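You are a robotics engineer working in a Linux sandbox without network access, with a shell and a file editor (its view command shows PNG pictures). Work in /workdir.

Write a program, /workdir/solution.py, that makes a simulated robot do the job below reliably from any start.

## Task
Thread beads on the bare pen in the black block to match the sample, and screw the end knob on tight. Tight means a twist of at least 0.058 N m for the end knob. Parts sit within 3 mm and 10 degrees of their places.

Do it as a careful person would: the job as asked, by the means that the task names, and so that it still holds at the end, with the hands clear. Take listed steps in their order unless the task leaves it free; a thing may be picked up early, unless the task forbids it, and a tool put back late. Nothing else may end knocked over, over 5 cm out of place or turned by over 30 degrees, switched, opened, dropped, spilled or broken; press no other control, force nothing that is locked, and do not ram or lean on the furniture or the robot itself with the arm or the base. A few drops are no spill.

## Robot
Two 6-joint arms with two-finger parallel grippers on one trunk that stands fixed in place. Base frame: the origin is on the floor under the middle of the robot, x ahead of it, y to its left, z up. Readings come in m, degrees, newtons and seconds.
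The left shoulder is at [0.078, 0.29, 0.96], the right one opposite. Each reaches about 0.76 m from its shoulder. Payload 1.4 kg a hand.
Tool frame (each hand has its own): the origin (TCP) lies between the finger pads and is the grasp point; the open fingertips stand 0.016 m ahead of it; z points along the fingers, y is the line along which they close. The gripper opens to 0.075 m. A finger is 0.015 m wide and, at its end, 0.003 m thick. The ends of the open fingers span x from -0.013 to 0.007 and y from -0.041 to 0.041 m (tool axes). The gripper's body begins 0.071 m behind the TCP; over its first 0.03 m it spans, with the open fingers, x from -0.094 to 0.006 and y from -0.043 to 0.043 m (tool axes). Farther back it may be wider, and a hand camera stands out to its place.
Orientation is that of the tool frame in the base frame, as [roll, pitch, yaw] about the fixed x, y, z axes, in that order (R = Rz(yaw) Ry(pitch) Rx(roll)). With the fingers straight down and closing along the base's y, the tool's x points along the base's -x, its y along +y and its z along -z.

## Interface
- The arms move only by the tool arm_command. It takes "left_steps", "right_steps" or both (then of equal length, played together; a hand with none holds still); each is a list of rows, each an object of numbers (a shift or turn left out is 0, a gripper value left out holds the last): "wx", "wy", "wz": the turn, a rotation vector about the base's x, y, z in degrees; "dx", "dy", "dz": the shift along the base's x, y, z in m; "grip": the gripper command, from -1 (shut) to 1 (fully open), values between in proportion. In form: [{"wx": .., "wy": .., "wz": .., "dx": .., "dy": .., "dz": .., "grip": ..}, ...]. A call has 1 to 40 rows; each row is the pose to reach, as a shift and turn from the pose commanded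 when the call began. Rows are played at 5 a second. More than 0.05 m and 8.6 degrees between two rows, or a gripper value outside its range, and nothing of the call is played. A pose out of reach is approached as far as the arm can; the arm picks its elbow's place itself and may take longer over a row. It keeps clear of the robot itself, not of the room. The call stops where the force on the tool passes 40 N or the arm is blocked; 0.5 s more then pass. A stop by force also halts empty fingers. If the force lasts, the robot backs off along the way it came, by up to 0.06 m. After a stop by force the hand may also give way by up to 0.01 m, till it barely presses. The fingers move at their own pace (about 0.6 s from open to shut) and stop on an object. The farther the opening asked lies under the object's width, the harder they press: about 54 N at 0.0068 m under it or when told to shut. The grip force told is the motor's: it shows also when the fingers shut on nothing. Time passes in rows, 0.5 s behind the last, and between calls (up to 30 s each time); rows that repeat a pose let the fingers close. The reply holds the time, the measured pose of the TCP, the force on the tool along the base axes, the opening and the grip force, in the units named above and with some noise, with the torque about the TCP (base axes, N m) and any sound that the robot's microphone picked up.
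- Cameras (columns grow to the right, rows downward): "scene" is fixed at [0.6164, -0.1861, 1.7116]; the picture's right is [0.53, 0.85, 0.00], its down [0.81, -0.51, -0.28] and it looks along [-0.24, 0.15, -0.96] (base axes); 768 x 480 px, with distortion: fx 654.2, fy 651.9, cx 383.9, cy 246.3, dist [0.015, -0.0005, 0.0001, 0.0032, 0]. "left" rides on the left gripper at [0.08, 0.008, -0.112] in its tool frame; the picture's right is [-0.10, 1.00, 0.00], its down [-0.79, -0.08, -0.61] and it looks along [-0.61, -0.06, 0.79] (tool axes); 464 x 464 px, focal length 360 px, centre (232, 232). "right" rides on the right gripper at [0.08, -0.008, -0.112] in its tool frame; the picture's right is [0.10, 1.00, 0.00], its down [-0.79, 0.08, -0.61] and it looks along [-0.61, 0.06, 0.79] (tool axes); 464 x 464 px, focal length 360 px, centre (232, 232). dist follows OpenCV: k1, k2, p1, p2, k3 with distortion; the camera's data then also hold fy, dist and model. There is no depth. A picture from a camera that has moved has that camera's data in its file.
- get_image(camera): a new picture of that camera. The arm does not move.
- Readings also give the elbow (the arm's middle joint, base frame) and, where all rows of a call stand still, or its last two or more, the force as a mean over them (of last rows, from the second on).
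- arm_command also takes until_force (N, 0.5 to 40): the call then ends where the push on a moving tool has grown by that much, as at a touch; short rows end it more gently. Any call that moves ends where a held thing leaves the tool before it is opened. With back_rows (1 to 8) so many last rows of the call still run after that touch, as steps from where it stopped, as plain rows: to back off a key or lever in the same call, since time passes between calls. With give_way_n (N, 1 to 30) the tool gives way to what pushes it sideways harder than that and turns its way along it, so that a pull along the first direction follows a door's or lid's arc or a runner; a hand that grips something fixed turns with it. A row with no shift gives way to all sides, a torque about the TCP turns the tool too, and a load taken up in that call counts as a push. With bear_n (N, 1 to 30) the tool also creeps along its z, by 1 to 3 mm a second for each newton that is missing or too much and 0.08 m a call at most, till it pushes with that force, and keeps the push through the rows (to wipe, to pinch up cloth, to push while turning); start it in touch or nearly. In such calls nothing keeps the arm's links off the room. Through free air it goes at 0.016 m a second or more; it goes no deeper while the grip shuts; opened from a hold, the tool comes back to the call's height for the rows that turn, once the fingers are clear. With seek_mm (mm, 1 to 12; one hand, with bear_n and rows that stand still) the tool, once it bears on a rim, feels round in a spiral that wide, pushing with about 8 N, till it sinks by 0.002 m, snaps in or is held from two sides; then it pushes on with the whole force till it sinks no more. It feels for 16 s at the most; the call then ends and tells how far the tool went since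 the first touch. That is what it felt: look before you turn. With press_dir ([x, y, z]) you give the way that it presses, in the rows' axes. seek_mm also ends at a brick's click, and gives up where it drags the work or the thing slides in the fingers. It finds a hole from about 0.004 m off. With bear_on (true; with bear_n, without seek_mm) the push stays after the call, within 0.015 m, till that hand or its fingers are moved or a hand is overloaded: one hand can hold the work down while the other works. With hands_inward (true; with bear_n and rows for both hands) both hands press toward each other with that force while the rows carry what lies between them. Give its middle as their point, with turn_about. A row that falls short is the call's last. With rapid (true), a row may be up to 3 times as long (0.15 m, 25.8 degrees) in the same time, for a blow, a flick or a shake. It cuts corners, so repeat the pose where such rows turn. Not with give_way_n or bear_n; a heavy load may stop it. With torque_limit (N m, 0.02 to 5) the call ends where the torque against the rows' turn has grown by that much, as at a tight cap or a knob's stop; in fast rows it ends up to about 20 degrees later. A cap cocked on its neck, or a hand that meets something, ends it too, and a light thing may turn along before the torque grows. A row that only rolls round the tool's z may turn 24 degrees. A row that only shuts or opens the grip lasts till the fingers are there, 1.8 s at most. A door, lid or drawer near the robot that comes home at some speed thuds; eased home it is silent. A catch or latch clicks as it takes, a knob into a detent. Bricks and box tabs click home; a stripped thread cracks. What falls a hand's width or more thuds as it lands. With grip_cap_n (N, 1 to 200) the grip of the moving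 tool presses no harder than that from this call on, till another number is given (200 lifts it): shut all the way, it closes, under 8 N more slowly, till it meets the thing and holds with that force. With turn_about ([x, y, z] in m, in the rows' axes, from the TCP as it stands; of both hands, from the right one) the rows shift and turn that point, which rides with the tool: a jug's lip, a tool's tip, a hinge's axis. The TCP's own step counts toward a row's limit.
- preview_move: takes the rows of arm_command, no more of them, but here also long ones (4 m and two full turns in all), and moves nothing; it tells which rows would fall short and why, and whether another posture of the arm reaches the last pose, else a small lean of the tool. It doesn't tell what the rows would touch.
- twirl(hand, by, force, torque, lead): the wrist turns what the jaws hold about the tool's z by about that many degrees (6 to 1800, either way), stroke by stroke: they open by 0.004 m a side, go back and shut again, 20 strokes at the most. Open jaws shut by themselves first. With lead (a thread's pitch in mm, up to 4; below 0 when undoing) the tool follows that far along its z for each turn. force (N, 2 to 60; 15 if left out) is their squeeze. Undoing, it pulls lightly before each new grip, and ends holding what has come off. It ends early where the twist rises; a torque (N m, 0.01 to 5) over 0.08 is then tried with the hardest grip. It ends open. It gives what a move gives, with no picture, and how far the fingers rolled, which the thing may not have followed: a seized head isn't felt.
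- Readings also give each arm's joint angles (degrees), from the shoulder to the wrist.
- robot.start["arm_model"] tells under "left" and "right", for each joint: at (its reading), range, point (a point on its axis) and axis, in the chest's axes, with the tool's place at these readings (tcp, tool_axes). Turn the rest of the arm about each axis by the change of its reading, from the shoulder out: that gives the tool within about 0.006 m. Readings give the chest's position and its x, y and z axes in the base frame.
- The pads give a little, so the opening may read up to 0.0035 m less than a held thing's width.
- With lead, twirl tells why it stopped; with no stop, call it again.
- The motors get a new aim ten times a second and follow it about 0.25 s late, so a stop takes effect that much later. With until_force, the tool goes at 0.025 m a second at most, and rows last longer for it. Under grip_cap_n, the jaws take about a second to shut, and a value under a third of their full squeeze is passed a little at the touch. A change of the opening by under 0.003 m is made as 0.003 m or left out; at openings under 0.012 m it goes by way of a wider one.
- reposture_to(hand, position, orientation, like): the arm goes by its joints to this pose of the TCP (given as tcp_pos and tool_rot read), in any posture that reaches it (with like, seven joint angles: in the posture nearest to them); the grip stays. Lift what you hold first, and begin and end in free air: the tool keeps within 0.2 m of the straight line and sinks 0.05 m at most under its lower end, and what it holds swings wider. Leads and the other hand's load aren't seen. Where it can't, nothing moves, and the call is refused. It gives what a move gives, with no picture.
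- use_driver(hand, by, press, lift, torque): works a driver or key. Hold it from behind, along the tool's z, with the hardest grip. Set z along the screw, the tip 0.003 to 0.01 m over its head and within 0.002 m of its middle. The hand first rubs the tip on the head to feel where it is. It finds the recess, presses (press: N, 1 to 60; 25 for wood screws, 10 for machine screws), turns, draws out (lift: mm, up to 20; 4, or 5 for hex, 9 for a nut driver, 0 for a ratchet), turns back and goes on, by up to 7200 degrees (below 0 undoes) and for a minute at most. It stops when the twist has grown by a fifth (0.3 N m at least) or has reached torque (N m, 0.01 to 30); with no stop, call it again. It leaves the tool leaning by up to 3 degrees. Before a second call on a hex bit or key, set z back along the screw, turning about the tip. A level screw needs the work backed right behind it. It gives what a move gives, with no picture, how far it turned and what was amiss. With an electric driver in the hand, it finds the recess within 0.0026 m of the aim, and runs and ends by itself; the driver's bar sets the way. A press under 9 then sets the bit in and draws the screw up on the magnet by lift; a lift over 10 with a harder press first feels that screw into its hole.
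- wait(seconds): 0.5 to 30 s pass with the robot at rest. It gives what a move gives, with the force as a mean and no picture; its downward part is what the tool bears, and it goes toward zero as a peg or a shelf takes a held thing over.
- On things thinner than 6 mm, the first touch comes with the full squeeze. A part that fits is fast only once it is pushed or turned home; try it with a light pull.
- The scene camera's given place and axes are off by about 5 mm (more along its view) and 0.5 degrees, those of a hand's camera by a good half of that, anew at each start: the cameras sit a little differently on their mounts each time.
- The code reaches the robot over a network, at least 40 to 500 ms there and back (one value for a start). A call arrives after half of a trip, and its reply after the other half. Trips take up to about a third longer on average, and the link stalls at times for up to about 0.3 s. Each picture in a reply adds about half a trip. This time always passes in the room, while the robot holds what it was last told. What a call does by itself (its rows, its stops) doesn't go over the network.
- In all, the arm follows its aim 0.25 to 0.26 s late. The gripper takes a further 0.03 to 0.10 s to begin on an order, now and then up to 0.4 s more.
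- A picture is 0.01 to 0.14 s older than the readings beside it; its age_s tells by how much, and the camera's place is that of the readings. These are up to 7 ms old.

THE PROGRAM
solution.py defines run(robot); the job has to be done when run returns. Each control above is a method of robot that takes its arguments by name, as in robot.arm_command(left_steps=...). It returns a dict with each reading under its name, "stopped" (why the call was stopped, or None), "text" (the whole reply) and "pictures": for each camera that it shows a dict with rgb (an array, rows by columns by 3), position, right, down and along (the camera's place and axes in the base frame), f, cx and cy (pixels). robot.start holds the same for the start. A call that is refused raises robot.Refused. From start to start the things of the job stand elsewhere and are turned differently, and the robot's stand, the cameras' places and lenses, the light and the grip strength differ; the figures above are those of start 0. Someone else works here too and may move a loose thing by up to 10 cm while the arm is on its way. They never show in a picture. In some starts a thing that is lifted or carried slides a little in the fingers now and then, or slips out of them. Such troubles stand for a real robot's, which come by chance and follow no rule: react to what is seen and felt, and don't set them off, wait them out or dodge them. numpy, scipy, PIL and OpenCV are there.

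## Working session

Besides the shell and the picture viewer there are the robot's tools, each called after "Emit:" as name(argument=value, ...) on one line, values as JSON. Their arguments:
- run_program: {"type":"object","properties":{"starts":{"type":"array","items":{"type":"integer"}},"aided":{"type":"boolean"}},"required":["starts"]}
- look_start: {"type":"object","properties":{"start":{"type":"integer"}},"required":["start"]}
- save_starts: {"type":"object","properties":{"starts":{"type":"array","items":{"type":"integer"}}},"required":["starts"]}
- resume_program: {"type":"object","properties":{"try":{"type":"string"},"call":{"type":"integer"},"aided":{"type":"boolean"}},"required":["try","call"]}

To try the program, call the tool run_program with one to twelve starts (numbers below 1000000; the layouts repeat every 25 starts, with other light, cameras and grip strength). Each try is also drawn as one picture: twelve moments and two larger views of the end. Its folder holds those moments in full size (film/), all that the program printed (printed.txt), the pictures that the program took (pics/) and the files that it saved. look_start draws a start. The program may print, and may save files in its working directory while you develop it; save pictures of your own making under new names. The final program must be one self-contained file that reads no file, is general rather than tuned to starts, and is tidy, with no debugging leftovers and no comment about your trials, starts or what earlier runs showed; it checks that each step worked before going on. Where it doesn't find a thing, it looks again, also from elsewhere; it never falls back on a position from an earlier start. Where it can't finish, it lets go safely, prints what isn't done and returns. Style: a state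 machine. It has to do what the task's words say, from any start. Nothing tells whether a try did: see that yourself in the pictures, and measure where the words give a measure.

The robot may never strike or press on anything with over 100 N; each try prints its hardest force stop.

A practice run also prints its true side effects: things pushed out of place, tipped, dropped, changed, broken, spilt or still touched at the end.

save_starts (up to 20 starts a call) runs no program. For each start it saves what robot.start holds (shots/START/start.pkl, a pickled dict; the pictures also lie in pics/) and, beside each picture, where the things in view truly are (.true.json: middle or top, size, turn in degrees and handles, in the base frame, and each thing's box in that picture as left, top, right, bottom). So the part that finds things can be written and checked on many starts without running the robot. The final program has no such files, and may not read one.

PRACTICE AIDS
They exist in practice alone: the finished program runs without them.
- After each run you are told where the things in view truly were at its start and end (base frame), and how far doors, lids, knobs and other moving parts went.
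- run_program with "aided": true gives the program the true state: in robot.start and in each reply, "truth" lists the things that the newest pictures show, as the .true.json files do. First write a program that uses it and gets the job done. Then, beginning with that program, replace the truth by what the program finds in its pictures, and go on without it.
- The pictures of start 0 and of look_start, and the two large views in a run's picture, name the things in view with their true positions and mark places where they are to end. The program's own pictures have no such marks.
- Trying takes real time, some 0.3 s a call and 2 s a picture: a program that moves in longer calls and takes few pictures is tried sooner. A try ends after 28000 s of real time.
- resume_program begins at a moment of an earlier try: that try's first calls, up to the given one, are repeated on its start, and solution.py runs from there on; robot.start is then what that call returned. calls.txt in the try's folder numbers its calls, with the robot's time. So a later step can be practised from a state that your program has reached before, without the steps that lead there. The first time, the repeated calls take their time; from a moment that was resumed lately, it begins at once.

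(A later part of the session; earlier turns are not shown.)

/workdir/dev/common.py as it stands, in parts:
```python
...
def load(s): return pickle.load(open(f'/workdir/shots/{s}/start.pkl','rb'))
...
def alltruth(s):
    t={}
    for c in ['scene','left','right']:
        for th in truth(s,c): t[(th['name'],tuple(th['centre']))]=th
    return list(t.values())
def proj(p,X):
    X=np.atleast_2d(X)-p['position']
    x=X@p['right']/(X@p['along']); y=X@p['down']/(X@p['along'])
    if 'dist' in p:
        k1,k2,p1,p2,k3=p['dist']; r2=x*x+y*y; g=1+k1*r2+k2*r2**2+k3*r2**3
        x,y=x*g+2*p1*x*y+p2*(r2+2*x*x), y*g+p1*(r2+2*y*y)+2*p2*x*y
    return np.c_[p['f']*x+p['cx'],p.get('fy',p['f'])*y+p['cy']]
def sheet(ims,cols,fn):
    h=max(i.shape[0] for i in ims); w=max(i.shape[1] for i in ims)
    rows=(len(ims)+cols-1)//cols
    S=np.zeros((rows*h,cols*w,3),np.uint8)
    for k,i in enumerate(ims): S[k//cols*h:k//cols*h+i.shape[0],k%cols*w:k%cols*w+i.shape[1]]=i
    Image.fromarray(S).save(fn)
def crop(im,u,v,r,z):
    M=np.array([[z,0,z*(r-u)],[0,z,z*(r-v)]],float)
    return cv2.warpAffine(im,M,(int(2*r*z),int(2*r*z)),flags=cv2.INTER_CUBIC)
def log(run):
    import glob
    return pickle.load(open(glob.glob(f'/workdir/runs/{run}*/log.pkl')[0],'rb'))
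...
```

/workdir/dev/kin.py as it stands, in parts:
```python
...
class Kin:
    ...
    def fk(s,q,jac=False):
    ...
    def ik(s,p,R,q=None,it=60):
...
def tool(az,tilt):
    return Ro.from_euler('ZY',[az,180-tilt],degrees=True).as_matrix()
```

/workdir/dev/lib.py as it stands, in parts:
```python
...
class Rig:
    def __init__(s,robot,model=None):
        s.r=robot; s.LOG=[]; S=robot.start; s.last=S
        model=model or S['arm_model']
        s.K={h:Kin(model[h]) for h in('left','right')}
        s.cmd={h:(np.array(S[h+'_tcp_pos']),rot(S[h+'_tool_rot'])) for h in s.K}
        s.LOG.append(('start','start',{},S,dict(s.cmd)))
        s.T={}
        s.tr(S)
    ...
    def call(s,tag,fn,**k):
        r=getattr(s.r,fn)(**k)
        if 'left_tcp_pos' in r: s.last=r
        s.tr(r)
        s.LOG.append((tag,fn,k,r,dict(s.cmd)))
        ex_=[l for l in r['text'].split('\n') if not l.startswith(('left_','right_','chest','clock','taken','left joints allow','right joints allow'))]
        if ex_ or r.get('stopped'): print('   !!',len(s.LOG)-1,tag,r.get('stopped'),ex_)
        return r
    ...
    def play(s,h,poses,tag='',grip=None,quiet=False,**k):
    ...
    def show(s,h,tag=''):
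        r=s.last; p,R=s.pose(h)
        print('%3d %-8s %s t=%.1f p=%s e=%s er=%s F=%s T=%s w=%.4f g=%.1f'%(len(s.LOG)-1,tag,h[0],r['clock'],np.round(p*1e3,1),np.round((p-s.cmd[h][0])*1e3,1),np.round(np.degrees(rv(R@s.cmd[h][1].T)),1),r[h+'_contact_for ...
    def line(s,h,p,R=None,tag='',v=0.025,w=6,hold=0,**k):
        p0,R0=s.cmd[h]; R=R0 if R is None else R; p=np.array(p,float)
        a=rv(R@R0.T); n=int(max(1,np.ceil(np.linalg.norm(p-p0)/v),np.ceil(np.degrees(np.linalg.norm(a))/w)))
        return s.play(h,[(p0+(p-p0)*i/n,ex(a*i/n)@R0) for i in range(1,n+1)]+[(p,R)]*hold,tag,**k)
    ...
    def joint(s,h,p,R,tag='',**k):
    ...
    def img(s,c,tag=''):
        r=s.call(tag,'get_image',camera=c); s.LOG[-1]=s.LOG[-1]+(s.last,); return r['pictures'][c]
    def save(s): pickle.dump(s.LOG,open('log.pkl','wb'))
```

View /workdir/dev/a.png

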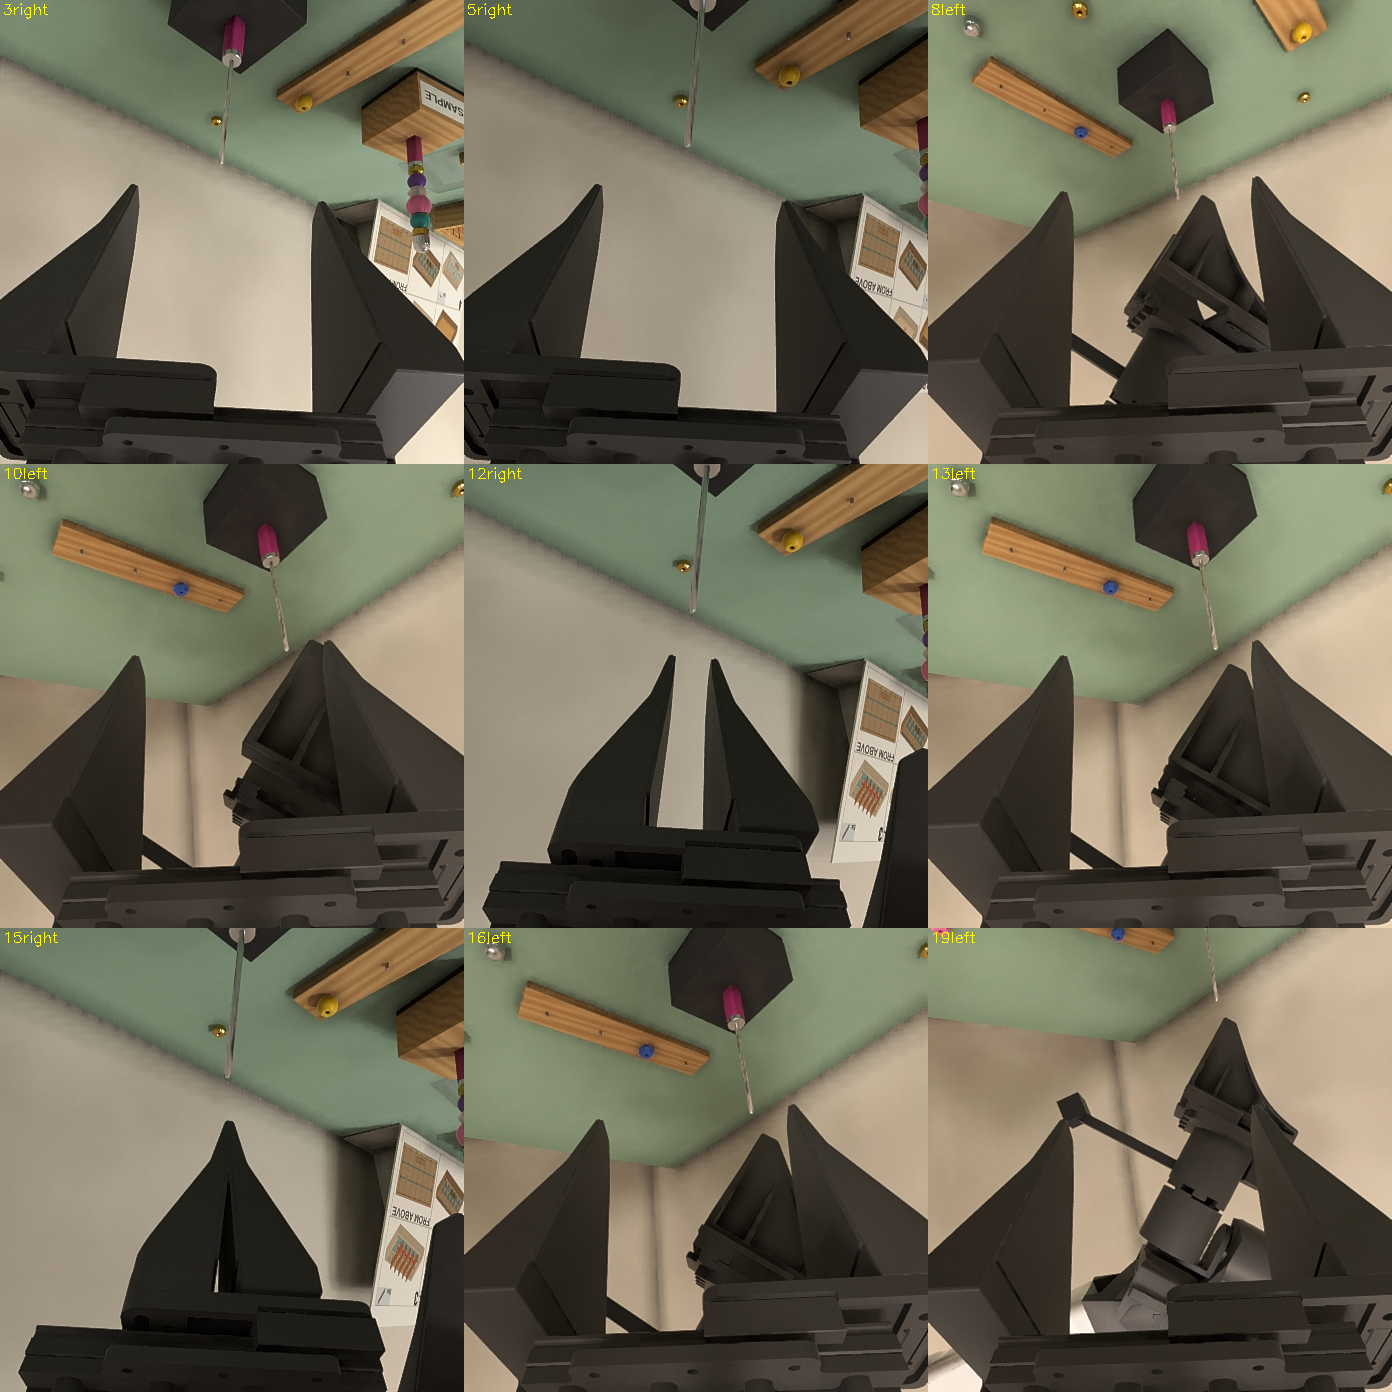

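View /workdir/dev/b.png

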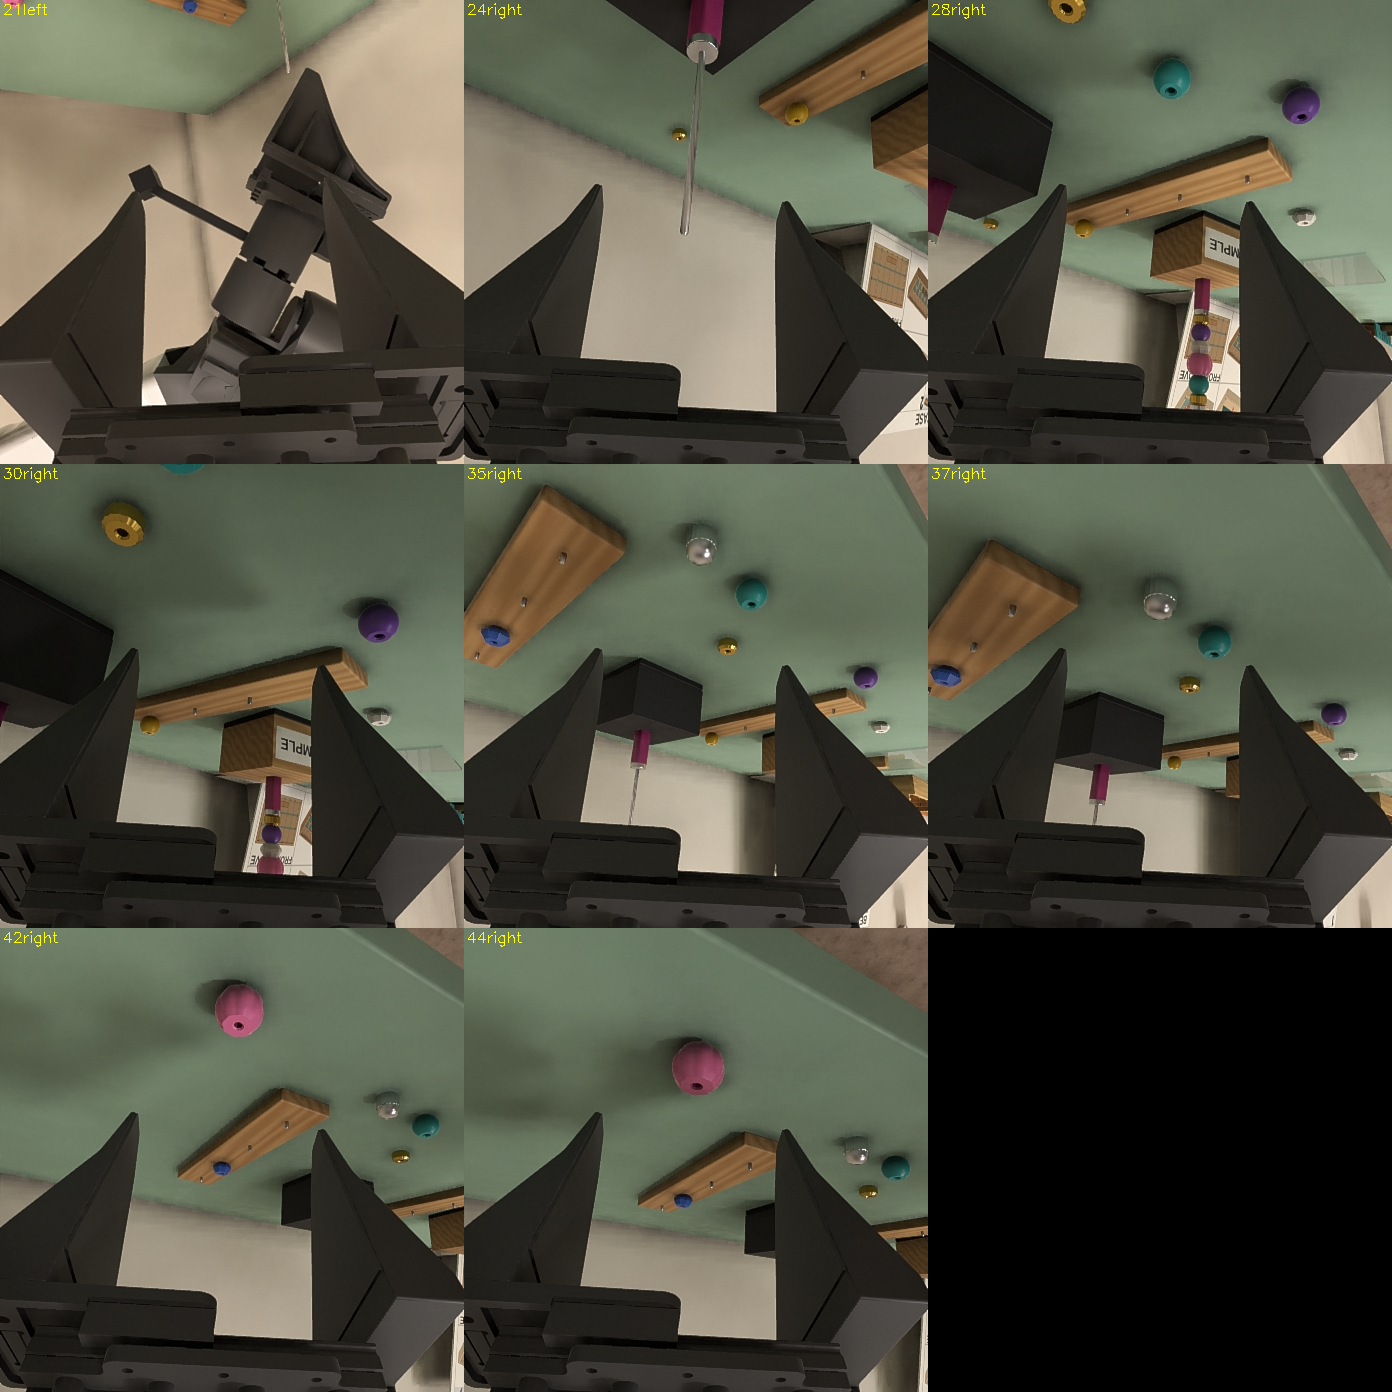

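```bash
cd /workdir; python3 -c "
import sys; sys.path.insert(0,'dev')
from common import *
L=log('004'); I=lambda i:list(L[i][3]['pictures'].values())[0]['rgb']
C=[(24,221,222),(24,238,45),(12,229,135),(13,287,175),(30,122,58),(30,378,158),(37,232,135),(35,237,82),(44,234,140),(42,238,82),(28,243,78),(3,420,225)]
sheet([crop(I(i),u,v,32,6) for i,u,v in C],4,'dev/a.png')
print(L[24][3]['truth'][:3])
"
```

```text
[{'name': 'gold spacer bead', 'centre': [0.407, 0.001, 0.744], 'size': [0.014, 0.014, 0.008], 'yaw': -122.0, 'tilt': 0, 'foot_top_z': [0.74, 0.748]}, {'name': 'pink melon bead', 'centre': [0.329, -0.196, 0.748], 'size': [0.022, 0.022, 0.017], 'yaw': -31.0, 'tilt': 0, 'foot_top_z': [0.74, 0.757]}, {'name': 'gold spacer bead', 'centre': [0.665, 0.108, 0.744], 'size': [0.014, 0.014, 0.008], 'yaw': -4.0, 'tilt': 0, 'foot_top_z': [0.74, 0.748]}]
```

View /workdir/dev/a.png

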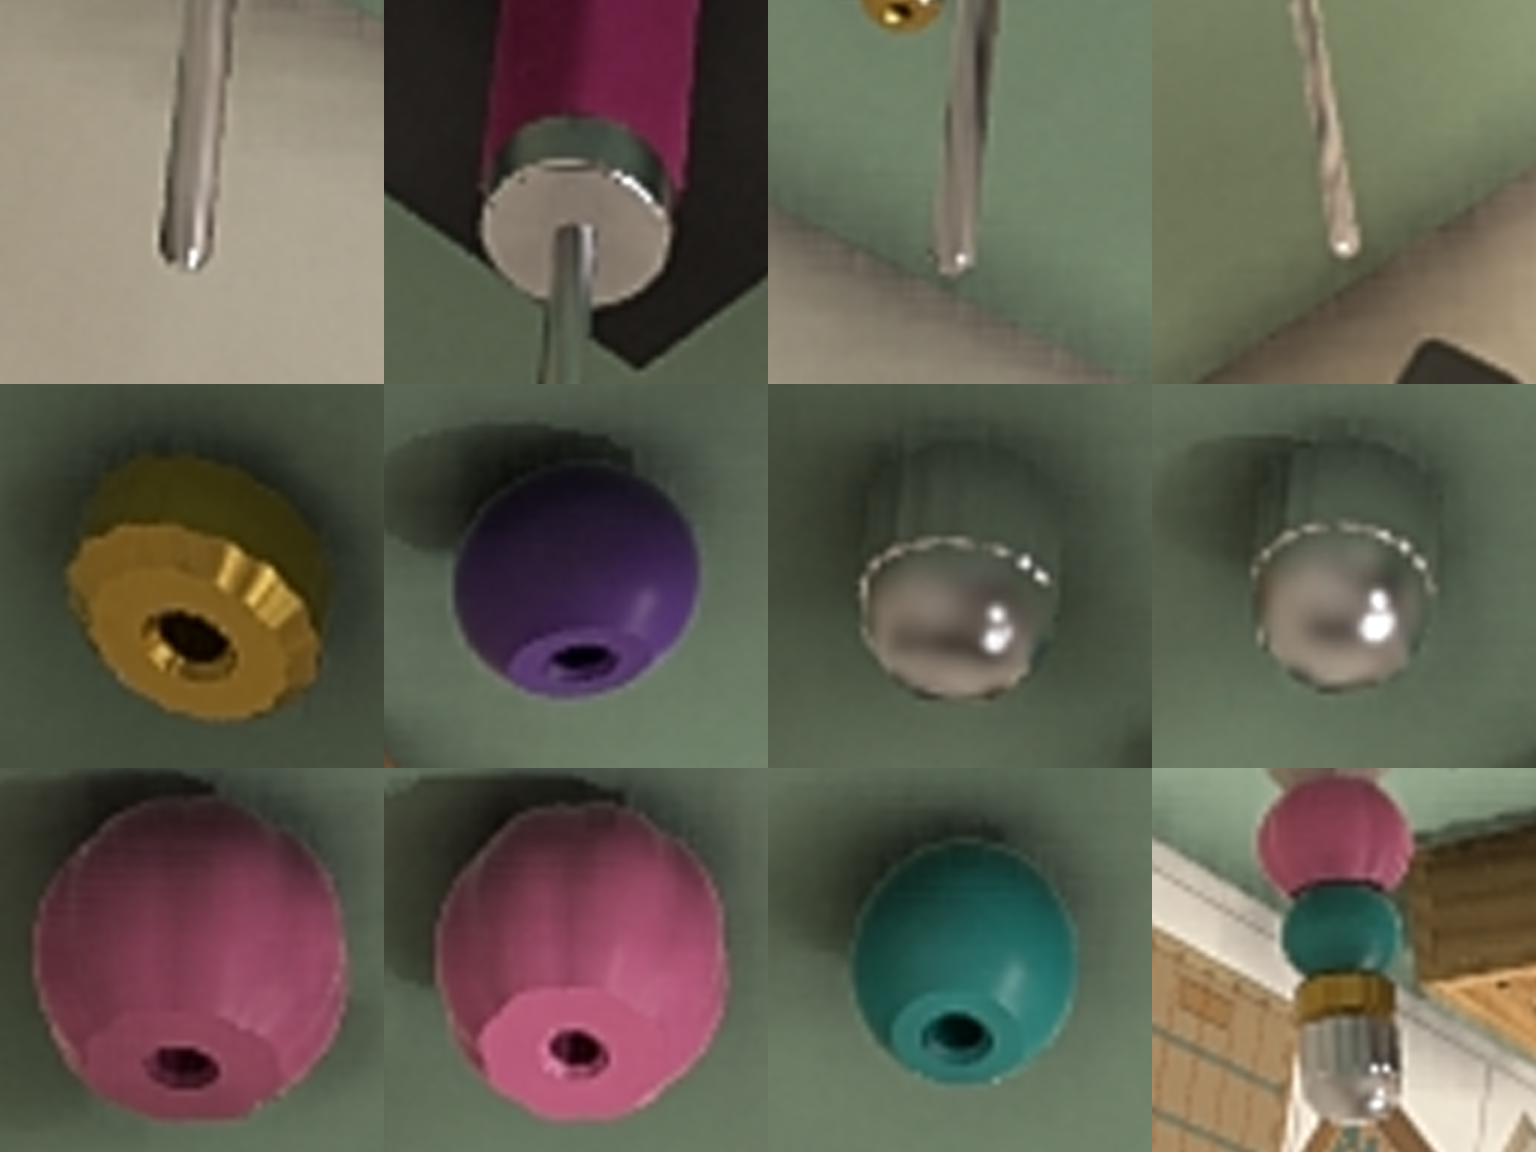

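```bash
cd /workdir; python3 -c "
import sys; sys.path.insert(0,'dev')
from common import *
for s in (12,17,20):
    print(s,[(t['name'],t['centre'],t['yaw'],t['tilt'],t['foot_top_z']) for t in alltruth(s) if t['foot_top_z'][0]!=0.74 or 'pin' in t['name'] or t['tilt']])
sheet([load(s)['pictures']['right']['rgb'] for s in (12,17,20,8,16,24)],3,'dev/a.png')
print(set(t['name'] for s in range(25) for t in alltruth(s)))
"
```

```text
12 [('white faceted bead', [0.357, -0.409, 0.755], -130.0, 0, [0.75, 0.76]), ('pink melon bead', [0.497, -0.348, 0.748], 24.0, 0, [0.74, 0.757]), ('pin board', [0.325, -0.353, 0.747], -135.0, 0, [0.74, 0.755]), ('blue faceted bead', [0.343, -0.371, 0.755], -135.0, 0, [0.75, 0.76]), ('bare pen', [0.439, -0.284, 0.822], -135.0, 0, [0.746, 0.898]), ('pin board', [0.508, -0.169, 0.747], -135.0, 0, [0.74, 0.755]), ('yellow round bead', [0.564, -0.224, 0.757], -135.0, 0, [0.75, 0.764])]
17 [('pink melon bead', [0.469, 0.273, 0.748], 37.0, 0, [0.74, 0.757]), ('teal round bead', [0.522, -0.098, 0.747], 75.0, 180, [0.74, 0.754]), ('pin board', [0.547, -0.06, 0.747], -93.0, 0, [0.74, 0.755]), ('bare pen', [0.561, 0.06, 0.822], -90.0, 0, [0.746, 0.898]), ('blue faceted bead', [0.573, -0.061, 0.755], -93.0, 0, [0.75, 0.76])]
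20 [('gold spacer bead', [0.431, -0.081, 0.754], -118.0, 0, [0.75, 0.758]), ('pink melon bead', [0.285, -0.046, 0.748], -10.0, 0, [0.74, 0.757]), ('bare pen', [0.461, 0.06, 0.822], -90.0, 0, [0.746, 0.898]), ('pin board', [0.508, -0.116, 0.747], -107.0, 0, [0.74, 0.755]), ('blue faceted bead', [0.532, -0.124, 0.755], -107.0, 0, [0.75, 0.76]), ('pin board', [0.429, 0.19, 0.747], -90.0, 0, [0.74, 0.755]), ('yellow round bead', [0.507, 0.19, 0.757], -90.0, 0, [0.75, 0.764])]
{'pin board', 'purple round bead', 'bare pen', 'gold spacer bead', 'pen block', 'yellow round bead', 'pink melon bead', 'sample stand', 'teal round bead', 'white faceted bead', 'sliding lid', 'wooden bead case', 'blue faceted bead', 'end knob'}
```

View /workdir/dev/a.png

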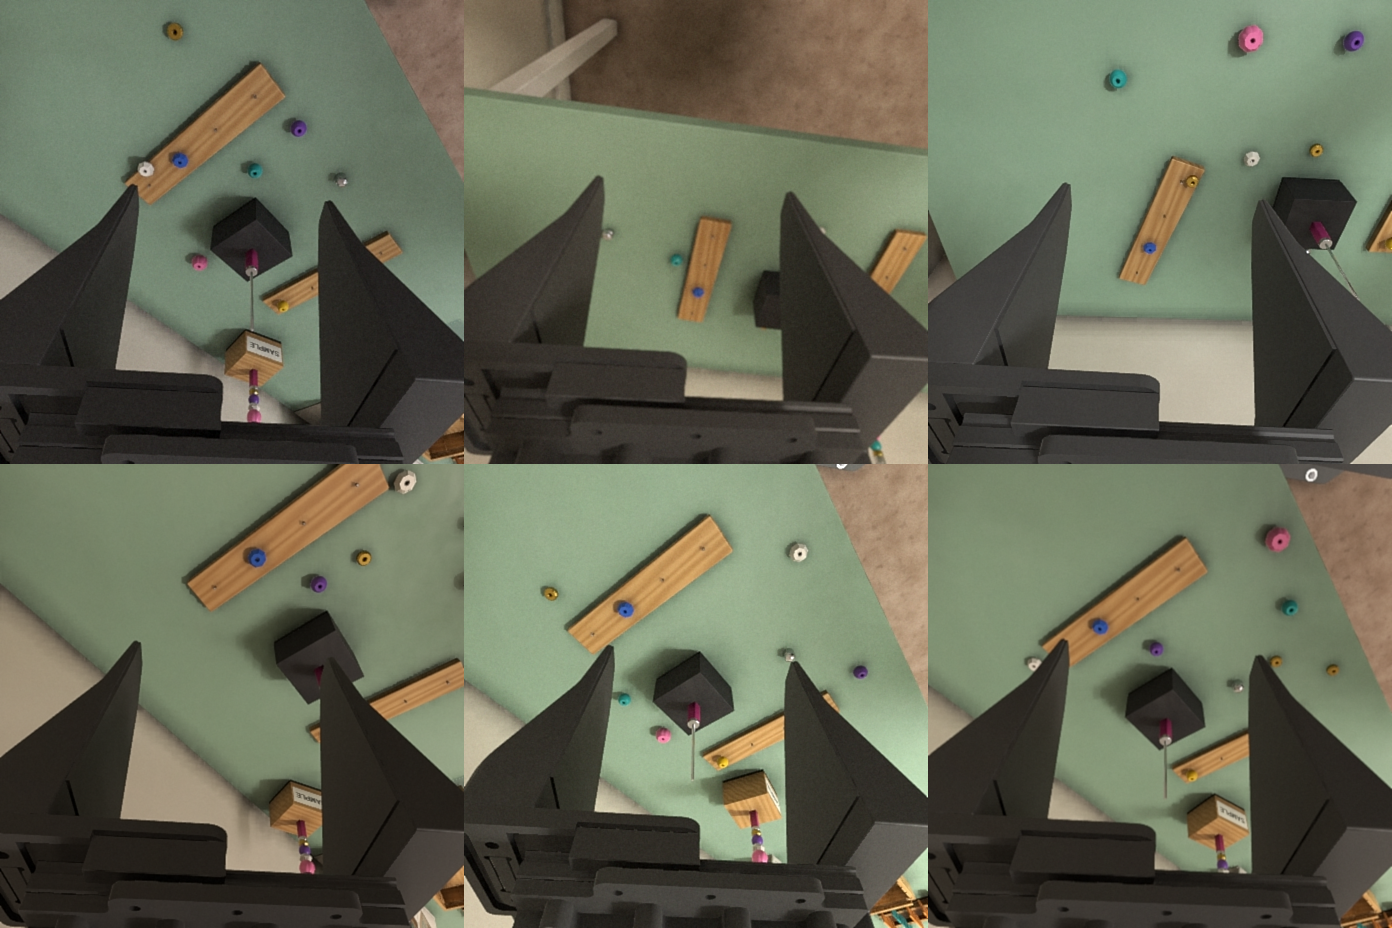

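Emit:
save_starts(starts=[25,26,27,28,37,42,45,62,67,70,33,35,36,48,1012,1017,1020])

```text
shots/25: start.pkl, pics/000_scene.true.json, pics/000_right.true.json, pics/000_left.true.json
shots/26: start.pkl, pics/000_scene.true.json, pics/000_right.true.json, pics/000_left.true.json
shots/27: start.pkl, pics/000_scene.true.json, pics/000_right.true.json, pics/000_left.true.json
shots/28: start.pkl, pics/000_scene.true.json, pics/000_right.true.json, pics/000_left.true.json
shots/37: start.pkl, pics/000_scene.true.json, pics/000_right.true.json, pics/000_left.true.json
shots/42: start.pkl, pics/000_scene.true.json, pics/000_right.true.json, pics/000_left.true.json
shots/45: start.pkl, pics/000_scene.true.json, pics/000_right.true.json, pics/000_left.true.json
shots/62: start.pkl, pics/000_scene.true.json, pics/000_right.true.json, pics/000_left.true.json
shots/67: start.pkl, pics/000_scene.true.json, pics/000_right.true.json, pics/000_left.true.json
shots/70: start.pkl, pics/000_scene.true.json, pics/000_right.true.json, pics/000_left.true.json
shots/33: start.pkl, pics/000_scene.true.json, pics/000_right.true.json, pics/000_left.true.json
shots/35: start.pkl, pics/000_scene.true.json, pics/000_right.true.json, pics/000_left.true.json
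shots/36: start.pkl, pics/000_scene.true.json, pics/000_right.true.json, pics/000_left.true.json
shots/48: start.pkl, pics/000_scene.true.json, pics/000_right.true.json, pics/000_left.true.json
shots/1012: start.pkl, pics/000_scene.true.json, pics/000_right.true.json, pics/000_left.true.json
shots/1017: start.pkl, pics/000_scene.true.json, pics/000_right.true.json, pics/000_left.true.json
shots/1020: start.pkl, pics/000_scene.true.json, pics/000_right.true.json, pics/000_left.true.json
```

```bash
cd /workdir; python3 -c "
import sys; sys.path.insert(0,'dev')
from common import *
for s in (0,25,12,37,62,1012,17,42,67,1017,20,45,70,1020,8,33):
    d=load(s)
    o=[]
    for th in sorted(alltruth(s),key=lambda t:t['name']):
        n=th['name'].split()
        if n[0] in('sliding','bare','blue','yellow','wooden'): continue
        o.append('%s(%d,%d%s)'%(n[0],th['centre'][0]*1000,th['centre'][1]*1000,('' if th['tilt']==0 else ',T%s'%th['tilt'])+('' if th['foot_top_z'][0]==0.74 else ',z')))
    print(s,np.round(d['pictures']['scene']['position'],2),round(d['pictures']['scene']['f']),np.round(d['left_tcp_pos'],2),' '.join(o))
"
```

```text
0 [ 0.62 -0.19  1.71] 654 [0.3  0.15 1.  ] end(351,-78) gold(407,1) gold(665,108) pen(511,10) pin(479,140) pin(479,-120) pink(329,-196) purple(354,98) sample(487,229) teal(395,51) white(394,229)
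25 [ 0.53 -0.34  1.69] 654 [0.3  0.14 1.  ] end(352,-78) gold(407,1) gold(665,108) pen(511,10) pin(479,-120) pin(479,140) pink(329,-196) purple(354,98) sample(487,229) teal(395,51) white(394,229)
12 [ 0.02 -0.01  1.48] 354 [0.31 0.3  1.  ] end(355,-190) gold(221,-375) gold(536,-61) pen(439,-284) pin(325,-353) pin(508,-169) pink(497,-348) purple(299,-249) teal(352,-289) white(357,-409,z)
37 [-0.01 -0.04  1.48] 327 [0.31 0.3  1.  ] end(355,-190) gold(221,-375) gold(536,-61) pen(439,-284) pin(325,-353) pin(508,-169) pink(497,-348) purple(299,-249) teal(352,-289) white(357,-409,z)
62 [ 0.02 -0.04  1.5 ] 321 [0.31 0.3  1.03] end(355,-190) gold(221,-375) gold(536,-61) pen(439,-284) pin(324,-353) pin(508,-169) pink(497,-348) purple(299,-249) teal(352,-289) white(357,-409,z)
1012 [ 0.01 -0.04  1.49] 342 [0.31 0.3  1.  ] end(355,-190) gold(221,-375) gold(536,-61) pen(439,-284) pin(325,-353) pin(508,-169) pink(497,-348) purple(299,-249) teal(352,-289) white(357,-409,z)
17 [0.03 0.01 1.49] 361 [0.26 0.46 1.  ] end(491,-191) gold(494,131) gold(645,54) pen(561,60) pin(547,-60) pink(469,273) purple(620,134) teal(522,-98,T180) white(448,77)
42 [ 0.56 -0.36  1.75] 507 [0.29 0.15 1.  ] end(491,-191) gold(494,131) gold(645,54) pen(561,60) pin(529,190) pin(547,-60) pink(469,273) purple(620,134) teal(522,-98,T180) white(448,77)
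67 [ 0.67 -0.32  1.83] 565 [0.26 0.46 1.  ] end(491,-191) gold(494,131) gold(645,54) pen(561,60) pin(547,-60) pink(469,273) purple(620,134) teal(522,-98,T180) white(448,77)
1017 [ 0.58 -0.38  1.74] 499 [0.29 0.16 1.  ] end(491,-191) gold(494,131) gold(645,54) pen(561,60) pin(529,190) pin(547,-60) pink(469,274) purple(620,134) teal(522,-98,T180) white(448,77)
20 [0.02 0.01 1.48] 367 [0.27 0.45 1.  ] end(534,85) gold(431,-81,z) gold(389,52) pen(461,60) pin(508,-116) pin(429,190) pink(285,-46) purple(281,49) sample(431,290) teal(327,-165) white(404,-17)
45 [ 0.58 -0.3   1.78] 621 [0.27 0.45 1.  ] end(534,85) gold(431,-81,z) gold(389,52) pen(461,60) pin(508,-116) pin(429,190) pink(285,-46) purple(281,49) sample(431,290) teal(327,-165) white(404,-17)
70 [ 0.57 -0.27  1.72] 572 [0.3  0.14 1.  ] end(534,85) gold(431,-81,z) gold(389,52) pen(461,60) pin(429,190) pin(508,-116) pink(285,-46) purple(281,49) sample(431,290) teal(327,-165) white(404,-17)
1020 [ 0.02 -0.03  1.49] 367 [0.27 0.45 1.  ] end(534,85) gold(431,-81,z) gold(389,52) pen(461,60) pin(508,-117) pin(429,190) pink(285,-46) purple(281,49) sample(431,290) teal(327,-165) white(404,-17)
8 [ 0.   -0.06  1.49] 311 [0.3 0.3 1. ] end(286,-177) gold(330,-266) gold(412,-32) pen(439,-284) pin(325,-353) pin(508,-169) pink(336,-146) purple(361,-303) teal(200,-429) white(262,-255)
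33 [ 0.02 -0.03  1.49] 386 [0.3 0.3 1. ] end(286,-177) gold(330,-266) gold(412,-32) pen(439,-284) pin(325,-353) pin(508,-169) pink(336,-146) purple(361,-303) teal(200,-429) white(262,-255)
```

```bash
cd /workdir; cat > solution.py <<'EOF'
import sys; sys.path.insert(0,'/workdir/dev')
from lib import *
def run(robot):
    G=Rig(robot)
    try: go(G)
    finally: G.save()
def go(G):
    pen=G.T['bare pen'].copy(); pen[2]=0.898
    G.joint('left',[0.3,0.3,1.0],tool(0,10),'park')
    h='right'; K=G.K[h]
    az=G.az(h,pen); R=tool(az,35); u=np.array([np.cos(np.radians(az)),np.sin(np.radians(az)),0])
    G.joint(h,pen+[0,0,0.06]-0.03*u,R,'pre'); 
    G.line(h,pen+[0,0,0.03]-0.03*u,R,'pre'); 
    for i in range(6): G.call('w','wait',seconds=0.5); G.show(h)
    q0,_=K.ik(*G.cmd[h],G.q(h))
    for j in range(6):
        st=0.15 if j<3 else 0.25
        for k in list(range(1,11))+list(range(9,-11,-1))+list(range(-9,1)):
            q=q0.copy(); q[j]+=np.radians(st*k)
            G.play(h,[K.fk(q)]*3,'j%d %f'%(j,st*k),quiet=True); G.img(h,'j%d %f'%(j,st*k))
EOF
```

```text
(no output)
```

Emit:
run_program(starts=[0], aided=true)

```text
start 0: the program ran to its end; ended at 310 s after 489 calls; force stops 0; side effects: none; picture: runs/006_start0/film.png
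truly, at the start (base frame, m): gold spacer bead middle [0.407, 0.001, 0.744], turned -122.0 degrees; purple round bead middle [0.354, 0.098, 0.747], turned -84.0 degrees; white faceted bead middle [0.394, 0.229, 0.745], turned 21.0 degrees; pink melon bead middle [0.329, -0.196, 0.748], turned -31.0 degrees; teal round bead middle [0.395, 0.051, 0.747], turned 113.0 degrees; gold spacer bead middle [0.665, 0.108, 0.744], turned -4.0 degrees; end knob middle [0.351, -0.078, 0.748], turned -58.0 degrees; sample stand middle [0.487, 0.229, 0.823], turned -76.0 degrees; pin board middle [0.479, 0.14, 0.747], turned -90.0 degrees; bare pen middle [0.511, 0.01, 0.822], turned -90.0 degrees; pin board middle [0.479, -0.12, 0.747], turned -90.0 degrees; pen block middle [0.511, 0.01, 0.764], turned -90.0 degrees; blue faceted bead middle [0.505, -0.12, 0.755], turned -90.0 degrees; yellow round bead middle [0.557, 0.14, 0.757], turned -90.0 degrees; sliding lid middle [0.466, 0.412, 0.749], turned 0.0 degrees
truly, at the end (base frame, m): gold spacer bead middle [0.407, 0.001, 0.744], turned -122.0 degrees; purple round bead middle [0.354, 0.098, 0.747], turned -84.0 degrees; white faceted bead middle [0.394, 0.229, 0.745], turned 21.0 degrees; pink melon bead middle [0.329, -0.196, 0.748], turned -31.0 degrees; teal round bead middle [0.395, 0.051, 0.747], turned 113.0 degrees; gold spacer bead middle [0.665, 0.108, 0.744], turned -4.0 degrees; end knob middle [0.351, -0.078, 0.748], turned -58.0 degrees; bare pen middle [0.511, 0.01, 0.822], turned -90.0 degrees; pen block middle [0.511, 0.01, 0.764], turned -90.0 degrees; blue faceted bead middle [0.505, -0.12, 0.755], turned -90.0 degrees; pin board middle [0.479, -0.12, 0.747], turned -90.0 degrees; pin board middle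 [0.479, 0.14, 0.747], turned -90.0 degrees; yellow round bead middle [0.557, 0.14, 0.757], turned -90.0 degrees; sample stand middle [0.487, 0.229, 0.823], turned -76.0 degrees; sliding lid middle [0.466, 0.412, 0.749], turned 0.0 degrees
  1 park     l t=1.8 p=[299.8 299.1 999.6] e=[-0.2 -0.9 -0.4] er=[0.2 0.4 0.3] F=[3.6, -1.7, 2.7] T=[0.01, 0.07, 0.05] w=0.0750 g=0.1
  2 pre      r t=4.2 p=[482.   -8.  958.3] e=[-4.3 -1.   0.3] er=[-0.2  0.4 -0.1] F=[-5.4, -1.5, -0.3] T=[-0.04, 0.08, -0.1] w=0.0750 g=0.1
  3 pre      r t=5.1 p=[486.   -5.  936.7] e=[-0.3  2.   8.7] er=[ 0.5 -0.6 -0.1] F=[-0.5, 0.1, 1.9] T=[-0.09, 0.06, -0.04] w=0.0750 g=0.1
  4          r t=6.2 p=[486.   -5.1 936.7] e=[-0.3  1.9  8.7] er=[ 0.5 -0.6 -0.1] F=[0.3, 0.6, 1.6] T=[-0.01, 0.05, -0.06] w=0.0750 g=0.1
  5          r t=7.2 p=[486.   -5.2 936.5] e=[-0.3  1.8  8.5] er=[ 0.5 -0.6 -0.1] F=[-0.7, 1.1, 1.2] T=[-0.04, 0.02, -0.07] w=0.0750 g=0.0
  6          r t=8.3 p=[486.   -5.2 936.4] e=[-0.3  1.8  8.4] er=[ 0.5 -0.6 -0.2] F=[0.4, 0.4, 1.5] T=[-0.04, 0.06, -0.04] w=0.0750 g=0.0
  7          r t=9.3 p=[486.   -5.3 936.3] e=[-0.3  1.7  8.3] er=[ 0.5 -0.5 -0.2] F=[-0.7, 0.2, 0.7] T=[-0.01, 0.05, -0.02] w=0.0750 g=0.0
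  8          r t=10.4 p=[486.   -5.4 936.2] e=[-0.3  1.6  8.2] er=[ 0.5 -0.5 -0.2] F=[-0.6, 0.3, 1.6] T=[0.0, 0.05, -0.07] w=0.0750 g=0.1
  9          r t=11.4 p=[486.2  -5.3 935.9] e=[-0.1  1.7  7.9] er=[ 0.5 -0.5 -0.2] F=[-1.0, -0.4, 1.4] T=[0.01, 0.04, -0.06] w=0.0750 g=0.1
```

```bash
cd /workdir; python3 -c "import matplotlib; print(matplotlib.__version__)"; cat > dev/an1.py <<'EOF'
import sys; sys.path.insert(0,'dev')
from common import *; from lib import *
L=log('006'); K=Kin(L[0][3]['arm_model']['right'])
E=[e for e in L if e[1]=='get_image']
ref=E[0][3]['pictures']['right']; g0=cv2.cvtColor(ref['rgb'],cv2.COLOR_RGB2GRAY)
m=np.zeros_like(g0); m[:190]=255; m[:260,330:]=255; m[185:,:380]=0
pts=cv2.goodFeaturesToTrack(g0,60,0.02,8,mask=m)
# depth from table plane approx
def rays(p,uv): 
    d=p['along']+np.outer((uv[:,0]-p['cx'])/p['f'],p['right'])+np.outer((uv[:,1]-p['cy'])/p['f'],p['down']); return d
d=rays(ref,pts[:,0]); t=np.clip((0.77-ref['position'][2])/d[:,2],0.1,0.45); X=ref['position']+d*t[:,None]
rows=[]
for e in E:
    r=e[5]; p=e[3]['pictures']['right']
    q=np.radians(np.array(r['right_joint angles'])[IDX]); qm,_=K.ik(np.array(r['right_tcp_pos']),rot(r['right_tool_rot']),q); qc,_=K.ik(*e[4]['right'],q)
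    g=cv2.cvtColor(p['rgb'],cv2.COLOR_RGB2GRAY)
    p2,st,_=cv2.calcOpticalFlowPyrLK(g0,g,pts,None)
    res=np.median(p2[:,0]-proj(p,X),0); mv=np.median(p2[:,0]-pts[:,0],0)
    rows.append(np.r_[int(e[0][1]),np.degrees(qc),np.degrees(qm),res,mv,r['right_tcp_pos'],r['right_contact_force']])
A=np.array(rows); np.save('dev/an1.npy',A)
S=np.full((900,1500,3),255,np.uint8)
for j in range(6):
    B=A[A[:,0]==j]; c=B[:,1+j]-A[0,1+j]; mm=B[:,7+j]-A[0,1+j]
    ox,oy=250+500*(j%3),225+450*(j//3); sc=120 if j<3 else 75
    cv2.line(S,(ox-200,oy+200),(ox+200,oy-200),(200,200,200))
    for k in (-1,1): cv2.circle(S,(ox+k*sc,oy-k*sc),3,(0,0,0),-1)
    P=np.c_[ox+c*sc,oy-mm*sc].astype(np.int32); cv2.polylines(S,[P],False,(255,0,0))
    for a in P: cv2.circle(S,tuple(map(int,a)),2,(255,0,0),-1)
    for k,col in ((13,(0,160,0)),(14,(0,0,255))):
        P=np.c_[ox+c*sc,oy-B[:,k]/360*57.3*sc].astype(np.int32); cv2.polylines(S,[P],False,col)
    cv2.putText(S,'j%d'%j,(ox-200,oy-180),0,1,(0,0,0))
Image.fromarray(S).save('dev/a.png')
EOF
python3 dev/an1.py
```

```text
Traceback (most recent call last):
  File "<string>", line 1, in <module>
    import matplotlib; print(matplotlib.__version__)
    ^^^^^^^^^^^^^^^^^
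ModuleNotFoundError: No module named 'matplotlib'
```

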